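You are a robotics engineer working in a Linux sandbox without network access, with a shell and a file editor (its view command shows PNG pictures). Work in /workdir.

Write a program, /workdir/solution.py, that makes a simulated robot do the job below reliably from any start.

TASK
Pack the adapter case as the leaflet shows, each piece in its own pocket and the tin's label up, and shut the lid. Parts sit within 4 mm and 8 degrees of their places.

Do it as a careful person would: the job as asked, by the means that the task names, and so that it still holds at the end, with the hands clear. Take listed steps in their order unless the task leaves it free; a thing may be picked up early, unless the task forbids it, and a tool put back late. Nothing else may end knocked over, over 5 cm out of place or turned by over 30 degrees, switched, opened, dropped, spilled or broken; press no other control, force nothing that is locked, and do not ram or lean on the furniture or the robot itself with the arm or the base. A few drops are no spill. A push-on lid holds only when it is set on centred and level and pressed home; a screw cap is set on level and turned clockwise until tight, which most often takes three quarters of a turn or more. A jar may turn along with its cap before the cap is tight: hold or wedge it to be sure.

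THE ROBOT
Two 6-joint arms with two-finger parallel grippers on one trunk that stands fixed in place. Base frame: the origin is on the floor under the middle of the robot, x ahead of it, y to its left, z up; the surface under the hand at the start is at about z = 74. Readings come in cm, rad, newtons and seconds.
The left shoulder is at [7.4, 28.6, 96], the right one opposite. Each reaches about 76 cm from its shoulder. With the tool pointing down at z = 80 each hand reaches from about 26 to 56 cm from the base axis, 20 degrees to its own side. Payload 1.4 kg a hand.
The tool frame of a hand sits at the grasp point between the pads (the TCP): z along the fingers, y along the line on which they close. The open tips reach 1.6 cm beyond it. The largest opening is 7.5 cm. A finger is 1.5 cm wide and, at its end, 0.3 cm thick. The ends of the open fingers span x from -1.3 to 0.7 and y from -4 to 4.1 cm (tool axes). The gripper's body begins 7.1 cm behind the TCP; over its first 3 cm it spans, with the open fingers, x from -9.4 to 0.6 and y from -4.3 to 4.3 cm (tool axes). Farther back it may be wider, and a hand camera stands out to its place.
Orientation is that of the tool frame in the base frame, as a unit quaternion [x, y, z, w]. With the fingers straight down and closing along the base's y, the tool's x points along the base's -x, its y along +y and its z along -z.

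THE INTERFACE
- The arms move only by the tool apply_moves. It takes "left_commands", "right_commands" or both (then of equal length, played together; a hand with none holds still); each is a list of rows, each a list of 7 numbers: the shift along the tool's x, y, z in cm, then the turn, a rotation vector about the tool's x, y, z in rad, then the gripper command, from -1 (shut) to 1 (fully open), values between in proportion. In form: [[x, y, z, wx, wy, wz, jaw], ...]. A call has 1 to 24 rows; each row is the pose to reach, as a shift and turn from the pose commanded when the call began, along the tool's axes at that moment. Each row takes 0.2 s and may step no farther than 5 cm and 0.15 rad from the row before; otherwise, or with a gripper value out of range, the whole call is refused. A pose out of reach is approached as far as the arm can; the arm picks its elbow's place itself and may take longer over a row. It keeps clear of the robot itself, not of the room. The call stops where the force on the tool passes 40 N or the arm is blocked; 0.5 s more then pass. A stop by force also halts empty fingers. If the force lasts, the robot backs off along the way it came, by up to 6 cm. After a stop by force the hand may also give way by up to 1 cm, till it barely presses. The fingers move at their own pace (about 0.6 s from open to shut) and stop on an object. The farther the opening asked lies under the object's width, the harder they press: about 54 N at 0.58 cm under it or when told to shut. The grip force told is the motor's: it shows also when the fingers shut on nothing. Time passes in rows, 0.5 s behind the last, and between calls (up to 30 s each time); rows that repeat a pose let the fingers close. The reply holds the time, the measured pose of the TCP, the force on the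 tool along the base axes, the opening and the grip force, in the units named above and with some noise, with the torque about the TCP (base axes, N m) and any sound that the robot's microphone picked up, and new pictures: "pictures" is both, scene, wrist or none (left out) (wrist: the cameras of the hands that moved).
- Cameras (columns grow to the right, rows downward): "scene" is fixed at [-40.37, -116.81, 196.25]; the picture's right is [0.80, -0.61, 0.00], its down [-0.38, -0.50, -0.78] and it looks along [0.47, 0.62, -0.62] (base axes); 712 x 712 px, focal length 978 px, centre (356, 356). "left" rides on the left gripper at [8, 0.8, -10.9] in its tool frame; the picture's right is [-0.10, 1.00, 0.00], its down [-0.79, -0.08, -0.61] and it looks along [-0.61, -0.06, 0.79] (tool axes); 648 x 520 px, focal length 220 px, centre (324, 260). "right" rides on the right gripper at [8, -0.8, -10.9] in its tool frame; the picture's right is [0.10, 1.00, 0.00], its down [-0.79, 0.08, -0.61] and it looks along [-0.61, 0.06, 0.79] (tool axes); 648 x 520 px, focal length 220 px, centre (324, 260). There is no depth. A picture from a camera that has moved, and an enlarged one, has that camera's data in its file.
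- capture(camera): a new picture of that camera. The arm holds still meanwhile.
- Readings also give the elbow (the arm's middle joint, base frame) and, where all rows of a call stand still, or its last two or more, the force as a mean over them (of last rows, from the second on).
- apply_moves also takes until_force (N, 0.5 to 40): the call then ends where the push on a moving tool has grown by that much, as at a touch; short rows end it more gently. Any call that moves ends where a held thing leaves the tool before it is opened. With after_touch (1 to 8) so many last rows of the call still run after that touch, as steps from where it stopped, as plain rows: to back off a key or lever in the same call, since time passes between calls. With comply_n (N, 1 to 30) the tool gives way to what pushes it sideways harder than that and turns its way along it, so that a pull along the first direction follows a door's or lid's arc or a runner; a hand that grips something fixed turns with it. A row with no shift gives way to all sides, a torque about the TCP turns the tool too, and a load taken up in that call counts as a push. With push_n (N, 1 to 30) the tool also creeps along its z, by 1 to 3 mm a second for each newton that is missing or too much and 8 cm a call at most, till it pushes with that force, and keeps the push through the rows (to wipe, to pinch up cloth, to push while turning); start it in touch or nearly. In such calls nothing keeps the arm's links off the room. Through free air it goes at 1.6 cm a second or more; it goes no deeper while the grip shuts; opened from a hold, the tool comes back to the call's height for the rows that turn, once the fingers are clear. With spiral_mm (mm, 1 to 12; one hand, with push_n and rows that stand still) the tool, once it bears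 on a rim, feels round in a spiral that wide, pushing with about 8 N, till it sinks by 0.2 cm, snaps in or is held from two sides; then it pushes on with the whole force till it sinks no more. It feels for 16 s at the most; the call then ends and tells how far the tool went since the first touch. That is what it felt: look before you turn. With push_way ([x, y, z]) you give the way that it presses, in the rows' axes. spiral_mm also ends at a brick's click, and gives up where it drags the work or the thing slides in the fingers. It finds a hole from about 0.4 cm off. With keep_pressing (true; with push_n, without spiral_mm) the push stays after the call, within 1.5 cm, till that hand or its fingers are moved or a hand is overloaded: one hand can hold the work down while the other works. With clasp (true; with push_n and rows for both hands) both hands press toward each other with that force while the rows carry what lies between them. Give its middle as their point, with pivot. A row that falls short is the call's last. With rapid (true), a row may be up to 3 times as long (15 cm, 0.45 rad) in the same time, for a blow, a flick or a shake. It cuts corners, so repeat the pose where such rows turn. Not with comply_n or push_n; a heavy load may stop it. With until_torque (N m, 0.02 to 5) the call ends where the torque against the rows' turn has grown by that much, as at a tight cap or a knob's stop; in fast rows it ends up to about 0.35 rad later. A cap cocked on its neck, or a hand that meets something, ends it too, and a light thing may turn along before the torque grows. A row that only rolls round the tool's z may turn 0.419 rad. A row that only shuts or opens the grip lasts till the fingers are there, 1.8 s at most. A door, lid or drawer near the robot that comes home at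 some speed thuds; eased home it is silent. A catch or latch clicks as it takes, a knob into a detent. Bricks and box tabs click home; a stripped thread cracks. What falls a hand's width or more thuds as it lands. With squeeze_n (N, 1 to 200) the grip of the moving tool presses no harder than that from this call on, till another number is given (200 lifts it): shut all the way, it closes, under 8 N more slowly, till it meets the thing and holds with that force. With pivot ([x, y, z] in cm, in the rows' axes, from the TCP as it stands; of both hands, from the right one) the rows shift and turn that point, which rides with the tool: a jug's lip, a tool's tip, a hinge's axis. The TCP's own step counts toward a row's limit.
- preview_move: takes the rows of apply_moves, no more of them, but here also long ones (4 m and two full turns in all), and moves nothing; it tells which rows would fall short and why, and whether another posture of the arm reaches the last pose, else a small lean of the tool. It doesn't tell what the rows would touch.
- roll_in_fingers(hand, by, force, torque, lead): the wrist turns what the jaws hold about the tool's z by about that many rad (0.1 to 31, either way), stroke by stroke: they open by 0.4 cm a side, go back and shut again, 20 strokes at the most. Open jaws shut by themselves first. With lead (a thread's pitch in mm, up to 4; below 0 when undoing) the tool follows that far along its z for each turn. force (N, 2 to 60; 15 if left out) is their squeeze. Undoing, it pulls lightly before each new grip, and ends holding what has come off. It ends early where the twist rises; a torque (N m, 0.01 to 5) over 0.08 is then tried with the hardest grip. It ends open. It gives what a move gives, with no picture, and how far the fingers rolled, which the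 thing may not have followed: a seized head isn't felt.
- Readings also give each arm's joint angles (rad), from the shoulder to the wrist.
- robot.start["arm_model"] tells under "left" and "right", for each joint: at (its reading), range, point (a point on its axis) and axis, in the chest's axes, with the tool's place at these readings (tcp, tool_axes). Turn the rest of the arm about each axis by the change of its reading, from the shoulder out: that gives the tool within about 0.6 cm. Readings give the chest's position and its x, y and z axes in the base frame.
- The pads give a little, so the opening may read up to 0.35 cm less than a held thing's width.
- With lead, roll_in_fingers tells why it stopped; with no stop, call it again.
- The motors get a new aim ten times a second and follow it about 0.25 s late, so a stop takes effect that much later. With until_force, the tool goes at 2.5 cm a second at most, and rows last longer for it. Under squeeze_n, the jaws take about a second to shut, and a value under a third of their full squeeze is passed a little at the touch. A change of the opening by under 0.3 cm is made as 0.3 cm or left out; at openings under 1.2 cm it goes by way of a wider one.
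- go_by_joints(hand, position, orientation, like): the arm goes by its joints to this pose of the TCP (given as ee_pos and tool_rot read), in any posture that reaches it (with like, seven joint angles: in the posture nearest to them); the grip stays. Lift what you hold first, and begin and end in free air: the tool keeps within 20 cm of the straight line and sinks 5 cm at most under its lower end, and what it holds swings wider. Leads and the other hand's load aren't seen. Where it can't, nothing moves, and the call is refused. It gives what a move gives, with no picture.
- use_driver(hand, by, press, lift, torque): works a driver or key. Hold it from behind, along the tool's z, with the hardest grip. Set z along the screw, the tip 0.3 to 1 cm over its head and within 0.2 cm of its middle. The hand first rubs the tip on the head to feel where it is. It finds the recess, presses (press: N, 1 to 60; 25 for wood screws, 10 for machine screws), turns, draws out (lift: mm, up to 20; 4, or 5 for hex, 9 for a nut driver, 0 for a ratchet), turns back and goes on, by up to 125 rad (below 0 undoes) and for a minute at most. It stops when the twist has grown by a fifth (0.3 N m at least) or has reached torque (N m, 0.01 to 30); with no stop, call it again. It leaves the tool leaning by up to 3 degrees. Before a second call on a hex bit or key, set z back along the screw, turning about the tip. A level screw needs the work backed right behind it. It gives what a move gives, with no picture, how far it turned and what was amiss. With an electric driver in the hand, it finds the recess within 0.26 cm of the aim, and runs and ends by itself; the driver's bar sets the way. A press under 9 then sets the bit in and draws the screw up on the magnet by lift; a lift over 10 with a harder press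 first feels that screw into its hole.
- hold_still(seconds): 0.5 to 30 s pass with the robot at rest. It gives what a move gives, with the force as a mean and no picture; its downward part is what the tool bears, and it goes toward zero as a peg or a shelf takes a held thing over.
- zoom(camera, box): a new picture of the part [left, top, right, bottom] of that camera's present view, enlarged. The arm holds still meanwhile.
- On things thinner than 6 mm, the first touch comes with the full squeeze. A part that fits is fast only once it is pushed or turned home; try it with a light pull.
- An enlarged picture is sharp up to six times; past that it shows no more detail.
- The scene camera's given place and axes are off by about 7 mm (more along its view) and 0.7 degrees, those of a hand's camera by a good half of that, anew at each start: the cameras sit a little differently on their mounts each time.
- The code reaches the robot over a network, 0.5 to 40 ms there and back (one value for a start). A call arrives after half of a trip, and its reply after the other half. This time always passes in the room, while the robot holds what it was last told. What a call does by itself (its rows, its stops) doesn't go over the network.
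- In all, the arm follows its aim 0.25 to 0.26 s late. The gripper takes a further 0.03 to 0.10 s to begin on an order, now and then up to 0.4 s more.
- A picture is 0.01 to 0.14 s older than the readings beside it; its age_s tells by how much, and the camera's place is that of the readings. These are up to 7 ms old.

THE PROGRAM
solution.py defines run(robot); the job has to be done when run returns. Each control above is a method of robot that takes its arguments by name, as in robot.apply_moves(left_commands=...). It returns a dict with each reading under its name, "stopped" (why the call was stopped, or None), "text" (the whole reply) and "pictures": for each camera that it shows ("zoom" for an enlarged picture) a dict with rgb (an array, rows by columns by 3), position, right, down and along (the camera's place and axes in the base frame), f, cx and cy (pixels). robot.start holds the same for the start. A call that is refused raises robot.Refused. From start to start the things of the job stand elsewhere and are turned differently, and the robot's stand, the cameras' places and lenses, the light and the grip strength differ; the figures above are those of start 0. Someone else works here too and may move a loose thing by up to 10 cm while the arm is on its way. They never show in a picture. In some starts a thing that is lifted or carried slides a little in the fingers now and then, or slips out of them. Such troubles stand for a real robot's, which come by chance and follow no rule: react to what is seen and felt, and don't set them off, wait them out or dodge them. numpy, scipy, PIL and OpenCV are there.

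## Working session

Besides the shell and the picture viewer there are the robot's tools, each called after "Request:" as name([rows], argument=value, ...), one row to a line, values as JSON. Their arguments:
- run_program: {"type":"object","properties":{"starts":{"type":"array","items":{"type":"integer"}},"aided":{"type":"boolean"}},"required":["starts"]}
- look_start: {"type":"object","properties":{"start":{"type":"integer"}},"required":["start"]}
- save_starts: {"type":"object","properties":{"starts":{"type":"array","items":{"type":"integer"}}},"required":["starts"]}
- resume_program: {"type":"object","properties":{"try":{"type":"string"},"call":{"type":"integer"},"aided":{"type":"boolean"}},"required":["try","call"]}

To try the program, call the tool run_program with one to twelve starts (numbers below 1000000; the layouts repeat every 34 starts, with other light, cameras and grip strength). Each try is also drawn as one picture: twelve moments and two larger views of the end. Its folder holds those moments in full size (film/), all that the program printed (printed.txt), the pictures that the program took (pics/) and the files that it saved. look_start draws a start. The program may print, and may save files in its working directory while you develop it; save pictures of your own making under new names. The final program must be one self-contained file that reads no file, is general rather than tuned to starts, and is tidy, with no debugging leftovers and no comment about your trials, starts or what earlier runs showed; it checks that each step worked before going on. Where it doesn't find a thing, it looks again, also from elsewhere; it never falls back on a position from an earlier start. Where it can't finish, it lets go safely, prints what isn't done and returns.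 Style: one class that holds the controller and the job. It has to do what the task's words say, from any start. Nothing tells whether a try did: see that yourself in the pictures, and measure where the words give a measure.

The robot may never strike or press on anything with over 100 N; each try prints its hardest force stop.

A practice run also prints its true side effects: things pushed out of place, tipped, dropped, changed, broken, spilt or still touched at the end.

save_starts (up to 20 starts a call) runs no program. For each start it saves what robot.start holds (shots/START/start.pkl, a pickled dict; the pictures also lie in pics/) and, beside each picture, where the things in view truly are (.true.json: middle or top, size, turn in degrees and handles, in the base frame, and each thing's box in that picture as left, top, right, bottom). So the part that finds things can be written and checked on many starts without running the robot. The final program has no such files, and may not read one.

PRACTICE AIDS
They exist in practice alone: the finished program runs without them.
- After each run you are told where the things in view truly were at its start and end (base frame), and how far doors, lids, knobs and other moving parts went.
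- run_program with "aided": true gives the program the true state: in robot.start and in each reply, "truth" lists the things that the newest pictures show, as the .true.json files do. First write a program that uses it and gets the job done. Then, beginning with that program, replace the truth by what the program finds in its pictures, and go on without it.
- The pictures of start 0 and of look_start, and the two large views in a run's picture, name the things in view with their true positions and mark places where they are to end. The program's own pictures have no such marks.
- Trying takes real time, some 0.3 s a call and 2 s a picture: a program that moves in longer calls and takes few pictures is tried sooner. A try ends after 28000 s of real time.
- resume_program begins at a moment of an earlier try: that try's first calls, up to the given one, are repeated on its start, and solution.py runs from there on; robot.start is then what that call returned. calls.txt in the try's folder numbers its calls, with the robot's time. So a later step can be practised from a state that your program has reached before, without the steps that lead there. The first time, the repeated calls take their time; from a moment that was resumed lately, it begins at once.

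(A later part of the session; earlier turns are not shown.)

```bash
cd /workdir/dev; wc -l src/*; cat src/a_head.py src/b_init.py
```

```text
  268 src/a_head.py
   87 src/b_init.py
  159 src/c_move.py
  137 src/d_see.py
  120 src/e_case.py
  143 src/f_pieces.py
  116 src/g_survey.py
   97 src/h_plan.py
  182 src/i_act.py
   29 src/j_job.py
    4 src/z_tail.py
 1342 total
"""Pack the adapter case as its leaflet shows and shut the lid.

Lengths are in cm and poses are 4x4 matrices. The arms' readings are off by degrees, so the
errors of joints and camera mounts are learnt from views of the case, and each grasp and each
insertion is steered by what the hand's own camera sees.
"""
from itertools import product
from types import SimpleNamespace as Record

import cv2
import numpy as np
from numpy.linalg import inv, norm
from scipy.ndimage import map_coordinates
from scipy.optimize import least_squares
from scipy.spatial.transform import Rotation

TABLE = 74.0
JOINT_LOW = np.array([-2.52, -1.47, 0.50, -1.47, 0.10, -2.00])
JOINT_HIGH = np.array([2.95, 2.00, 2.98, 1.47, 3.04, 2.00])
MAX_OPENING = 7.5
FINGERTIP = 1.6
SQUEEZE = 30.0
TILTS = np.radians([0, 8, -8, 15, -15, 22, -22, 29, -29, 35, 40, 44, 48])
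LYING_TILTS = np.radians([-38, -41, -44, 50, 55, 60])
SPINS = np.radians(np.arange(0, 360, 7.5))
STAND_OFF = 3.2
LIKELY, SURE = 0.33, 0.45  # shares of a piece's outline that agree with a picture

# The case's frame: origin in the middle of its underside, y toward the hinge.
FOAM, RIM, CHAMFER = 2.3, 2.6, 0.18
CASE_BOX = ((-11.5, -7.5, 0.0), (11.5, 7.5, RIM - 0.2))
CASE_ROOM = ((-11.5, -7.5, -1.0), (11.5, 7.5, 12.0))
INNER_WALLS = (11.06, 7.07)
HINGE = (0.0, 7.55, 2.6)
LID_BOX = ((-11.5, -15.2, 0.0), (11.5, 0.0, 3.7))
LID_HOLLOW = ((-10.6, -14.8, -9.0), (10.6, -0.6, 2.5))
LID_OPEN, LID_UPRIGHT = np.radians([105, 76])
POCKETS = np.array([  # x, y, radius, height of the floor
    (-6.8, 3.0, 3.05, 1.05), (-6.8, -3.7, 2.55, 1.05),
    (-1.2, 3.6, 1.04, 0.9), (1.9, 3.6, 1.19, 0.9), (5.3, 3.6, 1.34, 0.9), (8.9, 3.6, 1.49, 0.9),
    (-1.4, -3.6, 0.735, 0.9), (1.8, -3.6, 0.735, 0.9), (7.4, -3.4, 2.655, 1.05)])
DOT_ROW, DOT_RADIUS = 1.2, 0.465
LEAFLET_BOX = ((-21.0, 0.0, 0.0), (21.0, 5.0, 29.7))
LEAFLET_LEAN = np.radians(27)
CELL = 0.4
BENCH = np.stack(np.meshgrid(np.arange(4, 92, CELL), np.arange(-62, 66, CELL), [TABLE], indexing='ij'), -1)[:, :, 0]
MAT_COLOUR = np.array([0.46, 0.65, 0.50])
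SHELF_BOX = ((-9.0, -45.5, 80.0), (15.2, 45.5, 86.7))
DRAWS = np.random.default_rng(0).normal(size=(500, 6))


def mirrored(upper):
    return upper + [(radius, -z) for radius, z in upper[::-1]]


def tube(radius, bore, top, chamfer):
    return mirrored([(radius, top - 0.085), (radius - 0.08, top), (bore + chamfer, top), (bore, top - chamfer)])


def hub(radius, top):
    return [(radius, top - 0.11), (radius - 0.095, top), (radius - 0.6, top), (radius - 0.6, top - 0.5),
            (0.9, top - 0.5), (0.9, -top), (radius - 0.05, -top), (radius, 0.05 - top)]


ADAPTER = mirrored([(1.1, 0.35), (0.89, 0.5), (0.6, 0.5), (0.7, 0.7), (0.7, 1.96), (0.62, 2.1), (0.24, 2.1)])
TIN = [(2.6, 0.4), (2.6, 1.18), (2.5, 1.3), (2.3, 1.3), (0, 1.3), (0, -1.3), (2.48, -1.3), (2.55, -1.22), (2.55, 0.4)]
# In the leaflet's order: name, colour, pocket, radius and height above the middle where it is gripped,
# and the section (radius, height above the middle) that it is turned to.
PIECES = (
    ('large ring', 'white', 0, 3.0, 0.65, tube(3.0, 2.3, 1.1, 0.1)),
    ('small ring', 'white', 1, 2.5, 0.65, tube(2.5, 1.8, 1.1, 0.1)),
    ('large hub', 'dark', 0, 2.25, 1.1, hub(2.25, 2.1)),
    ('small hub', 'dark', 1, 1.75, 1.0, hub(1.75, 1.9)),
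    ('red sleeve', 'red', 2, 1.0, 0.6, tube(1.0, 0.7, 1.6, 0.05)),
    ('yellow sleeve', 'yellow', 3, 1.15, 0.6, tube(1.15, 0.85, 1.6, 0.05)),
    ('purple sleeve', 'purple', 4, 1.3, 0.6, tube(1.3, 1.0, 1.6, 0.05)),
    ('blue sleeve', 'blue', 5, 1.45, 0.6, tube(1.45, 1.15, 1.6, 0.05)),
    ('first adapter', 'brass', 6, 0.7, 1.5, ADAPTER),
    ('second adapter', 'brass', 7, 0.7, 1.5, ADAPTER),
    ('tin', 'orange', 8, 2.6, 0.6, TIN))


def turn(axis, angle):
    """Rotation(s) about the x, y or z axis (0, 1, 2)."""
    angle = np.asarray(angle, float)
    pose = np.zeros(angle.shape + (4, 4)) + np.eye(4)
    i, j = (axis + 1) % 3, (axis + 2) % 3
    pose[..., i, i] = pose[..., j, j] = np.cos(angle)
    pose[..., j, i], pose[..., i, j] = np.sin(angle), -np.sin(angle)
    return pose


def shift(*offset):
    """Translation(s), given as x, y, z or as one array."""
    offset = np.asarray(offset[0] if len(offset) == 1 else offset, float)
    pose = np.zeros(offset.shape[:-1] + (4, 4)) + np.eye(4)
    pose[..., :3, 3] = offset
    return pose


def to_pose(vector):
    """The pose(s) of a shift and a rotation vector."""
    pose = shift(vector[..., :3])
    pose[..., :3, :3] = Rotation.from_rotvec(vector[..., 3:]).as_matrix()
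    return pose


def to_vector(pose):
    """The shift and the rotation vector of pose(s)."""
    return np.concatenate([pose[..., :3, 3], Rotation.from_matrix(pose[..., :3, :3]).as_rotvec()], -1)


def apply(pose, points):
    return np.asarray(points) @ np.swapaxes(pose[..., :3, :3], -1, -2) + pose[..., None, :3, 3]


def unit(vectors):
    return vectors / (norm(vectors, axis=-1, keepdims=True) + 1e-12)


def circle(count):
    """Unit vectors evenly round the z axis."""
    angle = np.linspace(0, 2 * np.pi, count, endpoint=False)
    return np.c_[np.cos(angle), np.sin(angle), 0 * angle]


def corners(low, high):
    return np.array(np.meshgrid(*zip(low, high))).reshape(3, -1).T


def gap_beyond(excess):
    """Signed distance from a solid, given by how much points exceed each of its bounds."""
    return norm(np.maximum(excess, 0), axis=-1) + np.minimum(excess.max(-1), 0)


def box_gap(points, pose, low, high):
    local = apply(inv(pose), points)
    return gap_beyond(np.maximum(low - local, local - high))


def piece_gap(points, pose, piece):
    x, y, z = np.moveaxis(apply(inv(pose), points), -1, 0)
    return gap_beyond(np.stack([np.hypot(x, y) - piece.girth, abs(z) - piece.half], -1))


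def rims(piece, margin=0.0):
    """Points round both ends of the cylinder that encloses a piece."""
    return np.vstack([circle(14) * (piece.girth + margin) + [0, 0, end * (piece.half + margin)] for end in (-1, 1)])


def within_section(points, section):
    """Whether points lie in the solid that is turned to this section."""
    radius, z = norm(points[..., :2], axis=-1)[..., None], points[..., 2:]
    (r0, z0), (r1, z1) = section.T, np.roll(section, 1, 0).T
    return (((z0 > z) != (z1 > z)) & (radius < r0 + (r1 - r0) * (z - z0) / (z1 - z0 + 1e-12))).sum(-1) % 2 == 1


def arm_frames(side, q):
    """Frames of upper arm, forearm, wrist and tool; side is 1 for right and -1 for left."""
    upper = shift(6, -30 * side, 96) @ turn(2, side * q[..., 0]) @ shift(2, 0, 0) @ turn(1, q[..., 1])
    fore = upper @ shift(0, 0, 26.4) @ turn(1, q[..., 2])
    wrist = fore @ shift(-6, 0, 24.5) @ turn(1, q[..., 3]) @ shift(0, 0, 7.4)
    hand = wrist @ turn(0, side * (q[..., 4] - np.pi / 2)) @ turn(2, side * q[..., 5])
    return upper, fore, wrist, hand @ shift(4.4, 0, 16.63)


def arm_angles(side, tool):
    """Joint angles for tool pose(s); out of reach, the elbow's comes out beyond its limit."""
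    x, y, z = np.moveaxis((tool @ [-4.4, 0, -16.63, 1])[..., :3] - [6, -30 * side, 96], -1, 0)
    heading = np.arctan2(y, x)
    local = turn(2, -heading) @ tool
    pitch = np.arctan2(local[..., 0, 2], local[..., 2, 2]) % (2 * np.pi)
    out, up = np.hypot(x, y) - 2 - 7.4 * np.sin(pitch), z - 7.4 * np.cos(pitch)
    first, second = 26.4, np.hypot(6, 24.5)
    bend = np.arccos(np.clip((out**2 + up**2 - first**2 - second**2) / (2 * first * second), -1, 1))
    shoulder = np.arctan2(out, up) - np.arctan2(second * np.sin(bend), first + second * np.cos(bend))
    elbow = bend + np.arctan2(6, 24.5)
    return np.stack([side * heading, shoulder, elbow, pitch - shoulder - elbow,
                     np.pi / 2 - side * np.arcsin(np.clip(local[..., 1, 2], -1, 1)),
                     side * np.arctan2(local[..., 1, 0], local[..., 1, 1])], -1)


def within_limits(q):
    return ((q > JOINT_LOW) & (q < JOINT_HIGH)).all(-1)


def pointing_down(yaw, tilt):
    """Tool orientation(s): fingers down, leaning toward the heading yaw by tilt."""
    return turn(2, yaw) @ turn(1, np.pi - np.asarray(tilt))


def hand_balls(side, opening):
    """Balls (x, y, z, radius) in the tool's frame that stand for fingers, body and camera."""
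    balls = []
    for z, back, thick in ((1.4, -0.7, 0.34), (0.8, -1.2, 0.42), (0.1, -1.9, 0.55), (-0.7, -2.6, 0.7),
                           (-1.7, -3.6, 1.0), (-3.0, -5.4, 1.6), (-4.9, -9.4, 2.4)):
        count = int((0.65 - back) / max(thick, 0.7)) + 1
        for x in np.linspace(0.65 - thick / 2, back + thick / 2, count):
            balls += [(x, sign * (opening + thick) / 2, z, thick / 2) for sign in (-1, 1)]
    balls += [(x, y, -7, 1.2) for x in np.linspace(-8.4, -0.4, 5) for y in (-3.3, -1.1, 1.1, 3.3)]
    balls += [(-4.4, 0, z, 3.1) for z in (-10, -13, -16, -19)]
    balls += [(x, -0.5 * side, -11, 0.7) for x in (0, 1.5, 3, 4.5, 6)]
    return np.array(balls + [(-8, 0, -9, 1.7), (8, -0.8 * side, -10.9, 1.8)])


def ramp(value, low, high):
    """0 at low and 1 at high, linear between."""
    return np.clip((value - low) / (high - low), 0, 1)


def colour_maps(rgb):
    """For each colour of the job, how well each pixel fits it (0 to 1); and some plain contrasts."""
    hue, saturation, value = cv2.split(cv2.cvtColor(rgb, cv2.COLOR_RGB2HSV))
    red, green, blue = cv2.split(rgb)

    def tone(middle, width, strong):
        off = abs((hue - middle + 180) % 360 - 180)
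        return ramp(off, width + 8, width) * ramp(saturation, strong - 0.1, strong) * ramp(value, 0.08, 0.16)

    return {'green': tone(133, 32, 0.18) * ramp(value, 0.17, 0.25), 'red': tone(0, 12, 0.5),
            'orange': tone(25, 9, 0.45), 'yellow': tone(50, 12, 0.5), 'purple': tone(283, 24, 0.3),
            'blue': tone(208, 16, 0.5), 'brass': tone(45, 24, 0.22) * ramp(saturation, 0.8, 0.68),
            'dark': ramp(value, 0.42, 0.3) * ramp(value * saturation, 0.13, 0.08),
            'white': ramp(value, 0.4, 0.5) * ramp(green / (red + 0.01), 1.2, 1.08) * ramp(saturation, 0.3, 0.2),
            'yellowness': np.minimum(red, green) - blue, 'blueness': blue - red, 'brightness': value}


def edge_field(rgb):
    """The direction of the edge at each pixel, as a complex number of twice its angle and of size up to 1."""
    slope = sum((cv2.Sobel(plane, -1, 1, 0) + 1j * cv2.Sobel(plane, -1, 0, 1))**2 for plane in cv2.split(np.sqrt(rgb + 0.02)))
    return -slope / (abs(slope) + 0.012)


def sample(image, pixels):
    return map_coordinates(image, [pixels[..., 1], pixels[..., 0]], order=1, prefilter=False)


def edge(contrast, points, outward, tangent=None):
    """Points of an outline, across which the map called contrast falls outward (None: any change counts)."""
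    outward = np.broadcast_to(outward, points.shape)
    tangent = np.cross([0, 0, 1], outward) if tangent is None else np.broadcast_to(tangent, points.shape)
    return Record(contrast=contrast, points=points, outward=outward, tangent=tangent)


def joined(edges):
    return [np.vstack([getattr(part, key) for part in edges]) for key in ('points', 'outward', 'tangent')]


def slide(plan, pattern, reach, yaws):
    """Where on a plan of the bench a pattern, a function of its own x and y, fits best: score and pose."""
    half = int(reach / CELL)
    grid = BENCH[:2 * half + 1, :2 * half + 1] - BENCH[half, half]
    best = Record(score=-np.inf)
    for yaw in yaws:
        weights = pattern(apply(turn(2, -yaw), grid)[..., :2]).astype(np.float32)
        scores = cv2.matchTemplate(plan, weights, cv2.TM_CCORR) / weights.clip(0).sum()
        i, j = np.unravel_index(scores.argmax(), scores.shape)
        if scores[i, j] > best.score:
            best = Record(score=scores[i, j], pose=shift(BENCH[i + half, j + half]) @ turn(2, yaw))
    return best


def frame_along(axis, toward):
    """Rotation(s) with z along axis and x as near as can be to toward."""
    y = unit(np.cross(axis, toward))
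    return np.stack([np.cross(y, axis), y, np.broadcast_to(axis, y.shape)], -1)


class Packer:
    """Controls the two arms and does the job."""

    def __init__(self, robot):
        self.robot = robot
        self.arms = []
        for index, (name, side) in enumerate((('left', -1), ('right', 1))):
            tool = self.read_tool(robot.start, name)
            q = arm_angles(side, tool)
            self.arms.append(Record(
                name=name, side=side, aim=tool, q=q, lag=np.zeros(6), home=q, home_point=tool[:3, 3],
                opening=robot.start[name + '_opening'], jaw=1.0, held=None, gain=1.0, case_views=0,
                mount=inv(tool) @ self.read_camera(robot.start['pictures'][name]),
                errors=slice(4 + 15 * index, 19 + 15 * index)))
        # The estimate: the case's x, y, z and yaw; then for each arm the errors of its joints,
        # of the tool's place in the starting posture, and of the camera's mount.
        self.estimate = np.r_[45, 0, TABLE, 0, np.zeros(30)]
        arm_spread = [0.015] * 3 + [0.04] * 3 + [0.4] * 3 + [0.35] * 3 + [0.007] * 3
        self.covariance = np.diag(np.r_[30, 30, 0.1, 3, arm_spread, arm_spread] ** 2)
        self.case_known = False
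        self.lid_angle = LID_OPEN
        self.leaflet = None
        self.pieces = []
        for name, colour, pocket, radius, waist, section in PIECES:
            girth, half = np.max(section, 0)
            self.pieces.append(Record(name=name, colour=colour, pocket=pocket, radius=radius, waist=waist, girth=girth,
                                      half=half, section=np.array(section), pose=None, seat=None, last_seen=None))

    # ---- What is known of the robot and the bench ----

    @staticmethod
    def read_tool(reply, name):
        pose = shift(reply[name + '_ee_pos'])
        pose[:3, :3] = Rotation.from_quat(reply[name + '_tool_rot']).as_matrix()
        return pose

    @staticmethod
    def read_camera(picture):
        pose = shift(picture['position'])
        axes = np.c_[picture['right'], picture['down'], picture['along']]
        pose[:3, :3] = Rotation.from_matrix(axes).as_matrix()
        return pose

    def errors(self, arm, estimate=None):
        """How far the arm's joints, its base and its camera's mount are off."""
        joints, point, mount = np.split((self.estimate if estimate is None else estimate)[arm.errors], [6, 9])
        return joints, arm.home_point + point - arm_frames(arm.side, arm.home + joints)[-1][:3, 3], mount

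    def frames(self, arm, q, estimate=None):
        """The true frames of the arm's links when its joints read q."""
        joints, base, _ = self.errors(arm, estimate)
        return [shift(base) @ frame for frame in arm_frames(arm.side, q + joints)]

    def solve(self, arm, tool):
        """The joint readings at which the tool truly has the given pose(s)."""
        joints, base, _ = self.errors(arm)
        return arm_angles(arm.side, shift(-base) @ tool) - joints

    def tool(self, arm):
        return self.frames(arm, arm.q)[-1]

    def mount(self, arm, estimate=None):
        """The camera's pose in the tool's frame."""
        return arm.mount @ to_pose(self.errors(arm, estimate)[2])

    def camera(self, view, estimate=None):
        return self.frames(view.arm, view.q, estimate)[-1] @ self.mount(view.arm, estimate)

    def case(self, estimate=None):
        estimate = self.estimate if estimate is None else estimate
        return shift(estimate[:3]) @ turn(2, estimate[3])

    def lid(self, angle=None):
        return self.case() @ shift(HINGE) @ turn(0, -(self.lid_angle if angle is None else angle))

    def place_of(self, piece):
        """The pose of a piece that lies on the bench or in the case, else None."""
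        return piece.pose if piece.seat is None else self.case() @ piece.seat

    def learn(self, misfit):
        """Blend a measurement, given as its misfit in standard deviations, into the estimate."""
        root = np.linalg.cholesky(self.covariance)
        result = least_squares(lambda step: np.r_[misfit(self.estimate + root @ step), step],
                               np.zeros(len(root)), method='lm')
        return (self.estimate + root @ result.x, root @ inv(result.jac.T @ result.jac) @ root.T,
                2 * result.cost)
```

```bash
cd /workdir/dev; cat src/c_move.py src/d_see.py
```

```text
    # ---- Keeping clear ----

    def balls(self, arm, q, opening, load=None):
        """Centres and radii of balls that cover the arm at joint angles q, and a load in its hand."""
        upper, fore, wrist, tool = self.frames(arm, q)
        hand = hand_balls(arm.side, opening)
        if load:
            hand = np.vstack([hand, np.pad(apply(load.pose, rims(load.piece)), ((0, 0), (0, 1)))])
        parts = ((tool, hand), (upper, np.array([(0, 0, z, 4.0) for z in (12, 19, 26)])),
                 (fore, np.array([(-6, 0, z, 3.3) for z in (6, 10, 14, 18, 21)])),
                 (wrist, np.array([(0, 0, -7.4, 4), (0, 0, -4, 3.7), (-3.5, 0, 0, 3.3), (-6, 0, 0, 3.3)])))
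        return (np.concatenate([apply(frame, part[:, :3]) for frame, part in parts], -2),
                np.concatenate([part[:, 3] for _, part in parts]))

    def clearance(self, arm, q, opening, skip=None, load=None, lid=True, alone=False, surfaces=True):
        """For each row of joint angles, the room to spare between the arm and all known things.

        Left out on request: the piece skip, the lid, the other arm (alone), and how close the very
        tips of the fingers come to bench and case, short of touching them (surfaces).
        """
        points, radii = self.balls(arm, q, opening, load)
        gap = points[..., 2] - TABLE
        if self.case_known:
            gap = np.minimum(gap, box_gap(points, self.case(), *CASE_BOX))
        if not surfaces:
            gap += 2 * (gap > radii + 0.05) * (radii < 0.3)
        gap = np.minimum(gap, box_gap(points, np.eye(4), *SHELF_BOX) - 1)
        if self.leaflet is not None:
            gap = np.minimum(gap, box_gap(points, self.leaflet, *LEAFLET_BOX) - 1)
        if self.case_known and lid:
            gap = np.minimum(gap, self.lid_gap(points, self.lid()))
        low = points[..., 2] - radii < TABLE + 8
        near, nearest = points[low], gap[low]
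        for piece in self.pieces:
            pose = self.place_of(piece)
            if piece is not skip and pose is not None:
                doubt = 0.3 if piece.seat is None else 0
                nearest = np.minimum(nearest, piece_gap(near, pose, piece) - doubt)
        gap[low] = nearest
        room = (gap - radii - np.where(radii < 0.4, 0.1, 0.5)).min(-1)
        if alone:
            return room
        other = self.other(arm)
        centres, sizes = self.balls(other, other.q, other.opening)
        large, mine = sizes > 1.5, radii > 1.1
        apart = norm(points[..., mine, None, :] - centres[large], axis=-1) - sizes[large] - radii[mine, None]
        return np.minimum(room, apart.min((-1, -2)) - 3)

    @staticmethod
    def lid_gap(points, lid):
        return np.minimum(box_gap(points, lid, *LID_BOX),
                          box_gap(points, lid, (-7.8, -15.6, -1.3), (7.8, -15.0, 1.2)))

    def other(self, arm):
        return self.arms[arm is self.arms[0]]

    def route(self, arm, goal):
        """The shortest free path found to the joint angles goal, as a list of joint angles, or None."""
        start = arm.q
        opening = arm.opening if arm.held else (arm.jaw + 1) / 2 * MAX_OPENING
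        room = self.clearance(arm, np.array([start, goal]), opening, load=arm.held)

        def lifted(q):
            tool = self.frames(arm, q)[-1]
            poses = [shift(0, 0, up) @ tool @ shift(0, 0, -back)
                     for up in (0, 2, 4, 7, 11, 16, 21) for back in (0, 5, 11)][1:]
            options = self.solve(arm, np.array(poses))
            options = options[within_limits(options)]
            return [q] + list(options[self.clearance(arm, options, opening, load=arm.held) > 0])

        def length(path):
            tools = arm_frames(arm.side, np.array(path))[-1]
            return norm(np.diff(tools[:, :3, 3], axis=0), axis=1) + 14 * norm(np.diff(path, axis=0), axis=1)

        def free(path):
            along = np.r_[0, np.cumsum(length(path) + 1e-6)]
            at = np.linspace(0, along[-1], int(along[-1] / 1.5) + 3)
            q = np.array([np.interp(at, along, joint) for joint in np.transpose(path)]).T
            need = np.minimum(room[0] - 0.25 + 0.06 * at, room[1] - 0.25 + 0.06 * at[::-1])
            return all((self.clearance(arm, q[part], opening, load=arm.held) > np.minimum(need[part], 1.3)).all()
                       for part in (slice(2, None, 5), slice(None)))

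        ends = [(first, last) for first in lifted(start) for last in lifted(goal)]
        paths = [[start, first, last, goal] for first, last in ends]
        headings = np.linspace(start[0], goal[0], 5)[1:-1]
        paths += [[start, first, np.r_[heading, 0.1, 1.45, 1.35, np.pi / 2, (start[5] + goal[5]) / 2], last, goal]
                  for first, last in ends[::3] for heading in headings]
        return next((path for path in sorted(paths, key=lambda path: length(path).sum()) if free(path)), None)

    # ---- Moving ----

    def send(self, arm, poses, **options):
        """Command these poses as the rows of one call. False if the call was stopped."""
        rows = [[*map(float, row), arm.jaw] for row in to_vector(inv(arm.aim) @ np.array(poses))]
        reply = self.robot.apply_moves(**{arm.name + '_commands': rows}, **options)
        arm.q = arm_angles(arm.side, self.read_tool(reply, arm.name))
        arm.opening = reply[arm.name + '_opening']
        if arm.held and arm.opening < 2 * arm.held.piece.radius - 0.7:
            arm.held.piece.last_seen, arm.held = self.tool(arm)[:3, 3], None
            reply['stopped'] = 'the piece left the hand'
        if reply['stopped']:
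            arm.aim = arm_frames(arm.side, arm.q + arm.lag)[-1]
        else:
            arm.aim = poses[-1]
            arm.lag = arm_angles(arm.side, arm.aim) - arm.q
        return not reply['stopped']

    def follow(self, arm, path, step=4.0, **options):
        """Pass through the joint angles of path, easing in and out, at most step cm a row."""
        offset = np.clip(arm_angles(arm.side, arm.aim) - path[0], -0.035, 0.035)
        q = np.vstack([np.linspace(a, b, 40) for a, b in zip(path, path[1:])]) + offset
        tools = arm_frames(arm.side, q)[-1]
        moves = to_vector(inv(tools[:-1]) @ tools[1:])
        cost = np.maximum(norm(moves[:, :3], axis=1) / step, norm(moves[:, 3:], axis=1) / 0.12)
        along = np.r_[0, np.cumsum(cost + 1e-9)]
        calls = int(along[-1] / 15) + 1
        time = np.linspace(0, 1, int(1.5 * along[-1] / calls) + 2)[1:]
        for call in range(calls):
            at = (call + time**2 * (3 - 2 * time)) * along[-1] / calls
            rows = np.array([np.interp(at, along, joint) for joint in q.T]).T
            if not self.send(arm, arm_frames(arm.side, rows)[-1], **options):
                return False
        return True

    def glide(self, arm, pose, step=1.0, **options):
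        """A short, straight move of the tool."""
        goal = np.clip(self.solve(arm, pose), JOINT_LOW - 0.06, JOINT_HIGH + 0.06)
        return self.follow(arm, [arm.q, goal], step, **options)

    def steer(self, arm, pose, tolerance):
        """A glide with corrections for the joints' friction, till the tool is within tolerance sideways."""
        for _ in range(5):
            if not self.glide(arm, pose):
                return False
            if norm((pose - self.tool(arm))[:3, 3] * [1, 1, 0.3]) < tolerance:
                break
        return True

    def rise(self, arm, height=STAND_OFF):
        return self.glide(arm, shift(0, 0, height) @ self.tool(arm))

    def travel(self, arm, pose):
        """Take the tool to pose by a free path. False if there is none or the move was stopped."""
        path = self.route(arm, self.solve(arm, pose))
        return path is not None and self.follow(arm, path)

    def set_opening(self, arm, opening, **options):
        arm.jaw = float(np.clip(2 * opening / MAX_OPENING - 1, -1, 1))
        return self.send(arm, [arm.aim], **options)

    def park(self, arm):
        """Fold the arm out to its own side, clear of the bench and of the other arm."""
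        pose = shift(26, -44 * arm.side, 100) @ pointing_down(-0.6 * arm.side, 0)
        return norm(self.tool(arm)[:3, 3] - pose[:3, 3]) < 4 or self.travel(arm, pose)

    def engage(self, arm, pose):
        """Take the tool to pose, with the other arm out of the way."""
        return self.park(self.other(arm)) and self.travel(arm, pose)

    # ---- Pictures ----

    def shoot(self, arm, boxes):
        """A view made of enlarged parts of the hand camera's picture that lie side by side."""
        pictures = [self.robot.zoom(camera=arm.name, box=[int(edge) for edge in box])['pictures']['zoom']
                    for box in boxes]
        first = pictures[0]
        arm.q = arm_angles(arm.side, self.read_camera(first) @ inv(arm.mount))
        return self.develop(arm, [picture['rgb'] for picture in pictures], first['f'],
                            np.array([first['cx'], first['cy']]) - 0.5)

    @staticmethod
    def develop(arm, tiles, f, centre):
        """A view of these tiles, with exposure and colour cast evened out by the green mat."""
        tiles = [cv2.GaussianBlur(tile.astype(np.float32) / 255, (0, 0), 0.8) for tile in tiles]
        for left, right in zip(tiles, tiles[1:]):
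            right *= np.median((left[:, -1] + 0.01) / (right[:, 0] + 0.01))
        rgb = np.hstack(tiles)
        few = rgb[::4, ::4].reshape(-1, 3)
        mat = few[(few[:, 1] > 1.15 * few[:, 0]) & (few[:, 1] > 1.08 * few[:, 2]) & (few[:, 1] > 0.3)]
        if len(mat) > 0.1 * len(few):
            arm.gain = (MAT_COLOUR / np.median(mat, 0)).astype(np.float32)
        return Record(arm=arm, q=arm.q, opening=arm.opening, f=f, centre=centre, shape=rgb.shape[:2],
                      rgb=rgb, maps=colour_maps(rgb * arm.gain), field=edge_field(rgb))

    def look_wide(self, arm):
        """A view of the upper half of the picture; the gripper fills the lower one."""
        height, width = self.robot.start['pictures'][arm.name]['rgb'].shape[:2]
        return self.shoot(arm, [(left, 0, left + width // 2, height // 2) for left in (0, width // 2)])

    def look_at(self, arm, point, reach):
        """A view that takes in everything within reach of a point."""
        lens = self.robot.start['pictures'][arm.name]
        size = np.array(lens['rgb'].shape[1::-1])
        x, y, z = apply(inv(self.tool(arm) @ self.mount(arm)), [point])[0]
        z = max(z, 1.0)
        box = size * np.clip(2 * reach * lens['f'] / z / size[1], 1 / 6, 1 / 1.5)
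        corner = np.clip(np.array([x, y]) / z * lens['f'] + (lens['cx'], lens['cy']) - box / 2, 0, size - box)
        return self.shoot(arm, [np.r_[corner, corner + box]])

    @staticmethod
    def project(view, pose, points):
        """Pixels of points given in a frame whose pose in the camera's frame is pose."""
        seen = apply(pose, points)
        return seen[..., :2] / np.maximum(seen[..., 2:], 0.5) * view.f + view.centre

    def open_sight(self, view, lid=True, pieces=()):
        """A mask of the picture: 1 where neither gripper, lid, leaflet nor one of these pieces is in the way."""
        arm = view.arm
        from_tool, from_base = inv(self.mount(arm)), inv(self.camera(view))
        finger = np.array([(x, view.opening / 2 + y, z) for z, back, thick in ((1.7, -0.7, 0.4), (-5, -9.4, 2.6))
                           for x in (0.7, back) for y in (-0.05, thick)])
        solids = [(from_tool, finger), (from_tool, finger * [1, -1, 1]),
                  (from_tool, corners((-9.4, -4.6, -9), (0.8, 4.6, -5)))]
        if lid and self.case_known:
            solids.append((from_base @ self.lid(), corners((-11.7, -15.7, -0.3), (11.7, 0, 3.9))))
        if self.leaflet is not None:
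            solids.append((from_base @ self.leaflet, corners((-21, 0, 1), (21, 0.5, 29.7))))
        for piece in pieces:
            held = arm.held and arm.held.piece is piece
            if held or self.place_of(piece) is not None:
                solids.append((from_tool @ arm.held.pose if held else from_base @ self.place_of(piece), rims(piece, 0.15)))
        mask = np.zeros(view.shape, np.float32)
        mask[2:-2, 2:-2] = 1
        for pose, points in solids:
            if apply(pose, points)[:, 2].max() > 1:
                cv2.fillConvexPoly(mask, cv2.convexHull(self.project(view, pose, points).astype(np.int32)), 0)
        return mask

    def agreement(self, view, poses, edges, sight, blur):
        """For each pose in the camera's frame, how much of the edges runs within blur (cm) of the picture's."""
        points, _, tangent = joined(edges)
        pixels = self.project(view, poses, points)
        along = unit(self.project(view, poses, points + 0.01 * tangent) - pixels) @ [1, 1j]
        size = blur * view.f / norm(poses[0, :3, 3])
        field = [cv2.GaussianBlur(part, (0, 0), size) * sight for part in (view.field.real, view.field.imag)]
        match = sample(field[0], pixels) * (along**2).real + sample(field[1], pixels) * (along**2).imag
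        return match.sum(-1) / (sample(sight, pixels).sum(-1) + 0.15 * len(points))

    def hunt(self, view, guess, outline, spread, sight):
        """The pose within about spread of guess at which an outline agrees best with the picture, with a score."""
        middle, root = np.zeros(6), np.eye(6)
        for blur in (0.14, 0.1, 0.07, 0.05, 0.035, 0.02):
            steps = np.vstack([middle, middle + DRAWS @ root.T])
            poses = guess @ to_pose(steps * spread)
            scores = self.agreement(view, poses, outline(inv(poses[0])[:3, 3]), sight, blur)
            best = np.argsort(0.002 * (steps**2).sum(1) - scores)[:24]
            middle, root = steps[best[:8]].mean(0), np.linalg.cholesky(np.cov(steps[best].T) + 1e-4 * np.eye(6))
        return Record(pose=poses[best[0]], score=scores[best[0]])

    def fit_outline(self, view, guess, outline, widths, spread, sight):
        """Refine guess, a thing's pose in the camera's frame, till its outline lies on the picture's edges.

        outline(eye) lists the edges that show from there, widths are how far (cm) they are sought in
        each round, and spread is how far the guess may be off along and about each axis.
        """
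        step, across = np.zeros(6), np.linspace(-1, 1, 25)
        for width in widths:
            pose = guess @ to_pose(step * spread)
            edges = outline(inv(pose)[:3, 3])
            points, outward, tangent = joined(edges)
            pixels = self.project(view, pose, points)
            normal = unit(self.project(view, pose, points + 0.01 * tangent) - pixels)[:, ::-1] * [1, -1]
            normal *= np.sign(((self.project(view, pose, points + 0.01 * outward) - pixels) * normal).sum(1))[:, None]
            reach = np.maximum(width * view.f / np.maximum(apply(pose, points)[:, 2], 1), 2.5)[:, None]
            probes = pixels[:, None] + (reach * across)[..., None] * normal[:, None]
            half = (np.maximum(reach / 12, 1) * normal)[:, None]
            cuts = np.cumsum([len(part.points) for part in edges])[:-1]
            fall = np.vstack([self.fall(view, part.contrast, inner, outer) for part, inner, outer
                              in zip(edges, np.split(probes - half, cuts), np.split(probes + half, cuts))])
            rows, best = np.arange(len(points)), (fall * (1 - 0.4 * across**2)).argmax(1).clip(1, 23)
            before, peak, after = (fall[rows, best + k] for k in (-1, 0, 1))
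            offset = across[best] + np.clip((before - after) / (before - 2 * peak + after - 1e-9) / 2, -1, 1) / 12
            shown = sample(sight, probes[:, [8, 12, 16]]).min(1) > 0.9
            found = shown & (peak > 0.03) & (abs(offset) < 0.9)
            goal = (pixels + reach * offset[:, None] * normal)[found]

            def miss(step):
                off = self.project(view, guess @ to_pose(step * spread), points[found]) - goal
                return 5 * (off * normal[found]).sum(1) / reach[found, 0]

            def misfit(step):
                off = miss(step)
                return np.r_[0.5 * np.sign(off) * np.sqrt(np.log1p(off**2)), step]

            result = least_squares(misfit, step, method='lm', xtol=1e-4, ftol=1e-4)
            step = result.x
        matched = (abs(miss(step)) < 1.8).sum()
        return Record(pose=guess @ to_pose(step * spread), matched=matched, share=matched / max(shown.sum(), 1),
                      covariance=inv(result.jac.T @ result.jac) * np.outer(spread, spread))

    @staticmethod
    def fall(view, contrast, inner, outer):
        if contrast is None:
            return norm([sample(plane, inner) - sample(plane, outer) for plane in cv2.split(view.rgb)], axis=0)
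        return sample(view.maps[contrast], inner) - sample(view.maps[contrast], outer)
```

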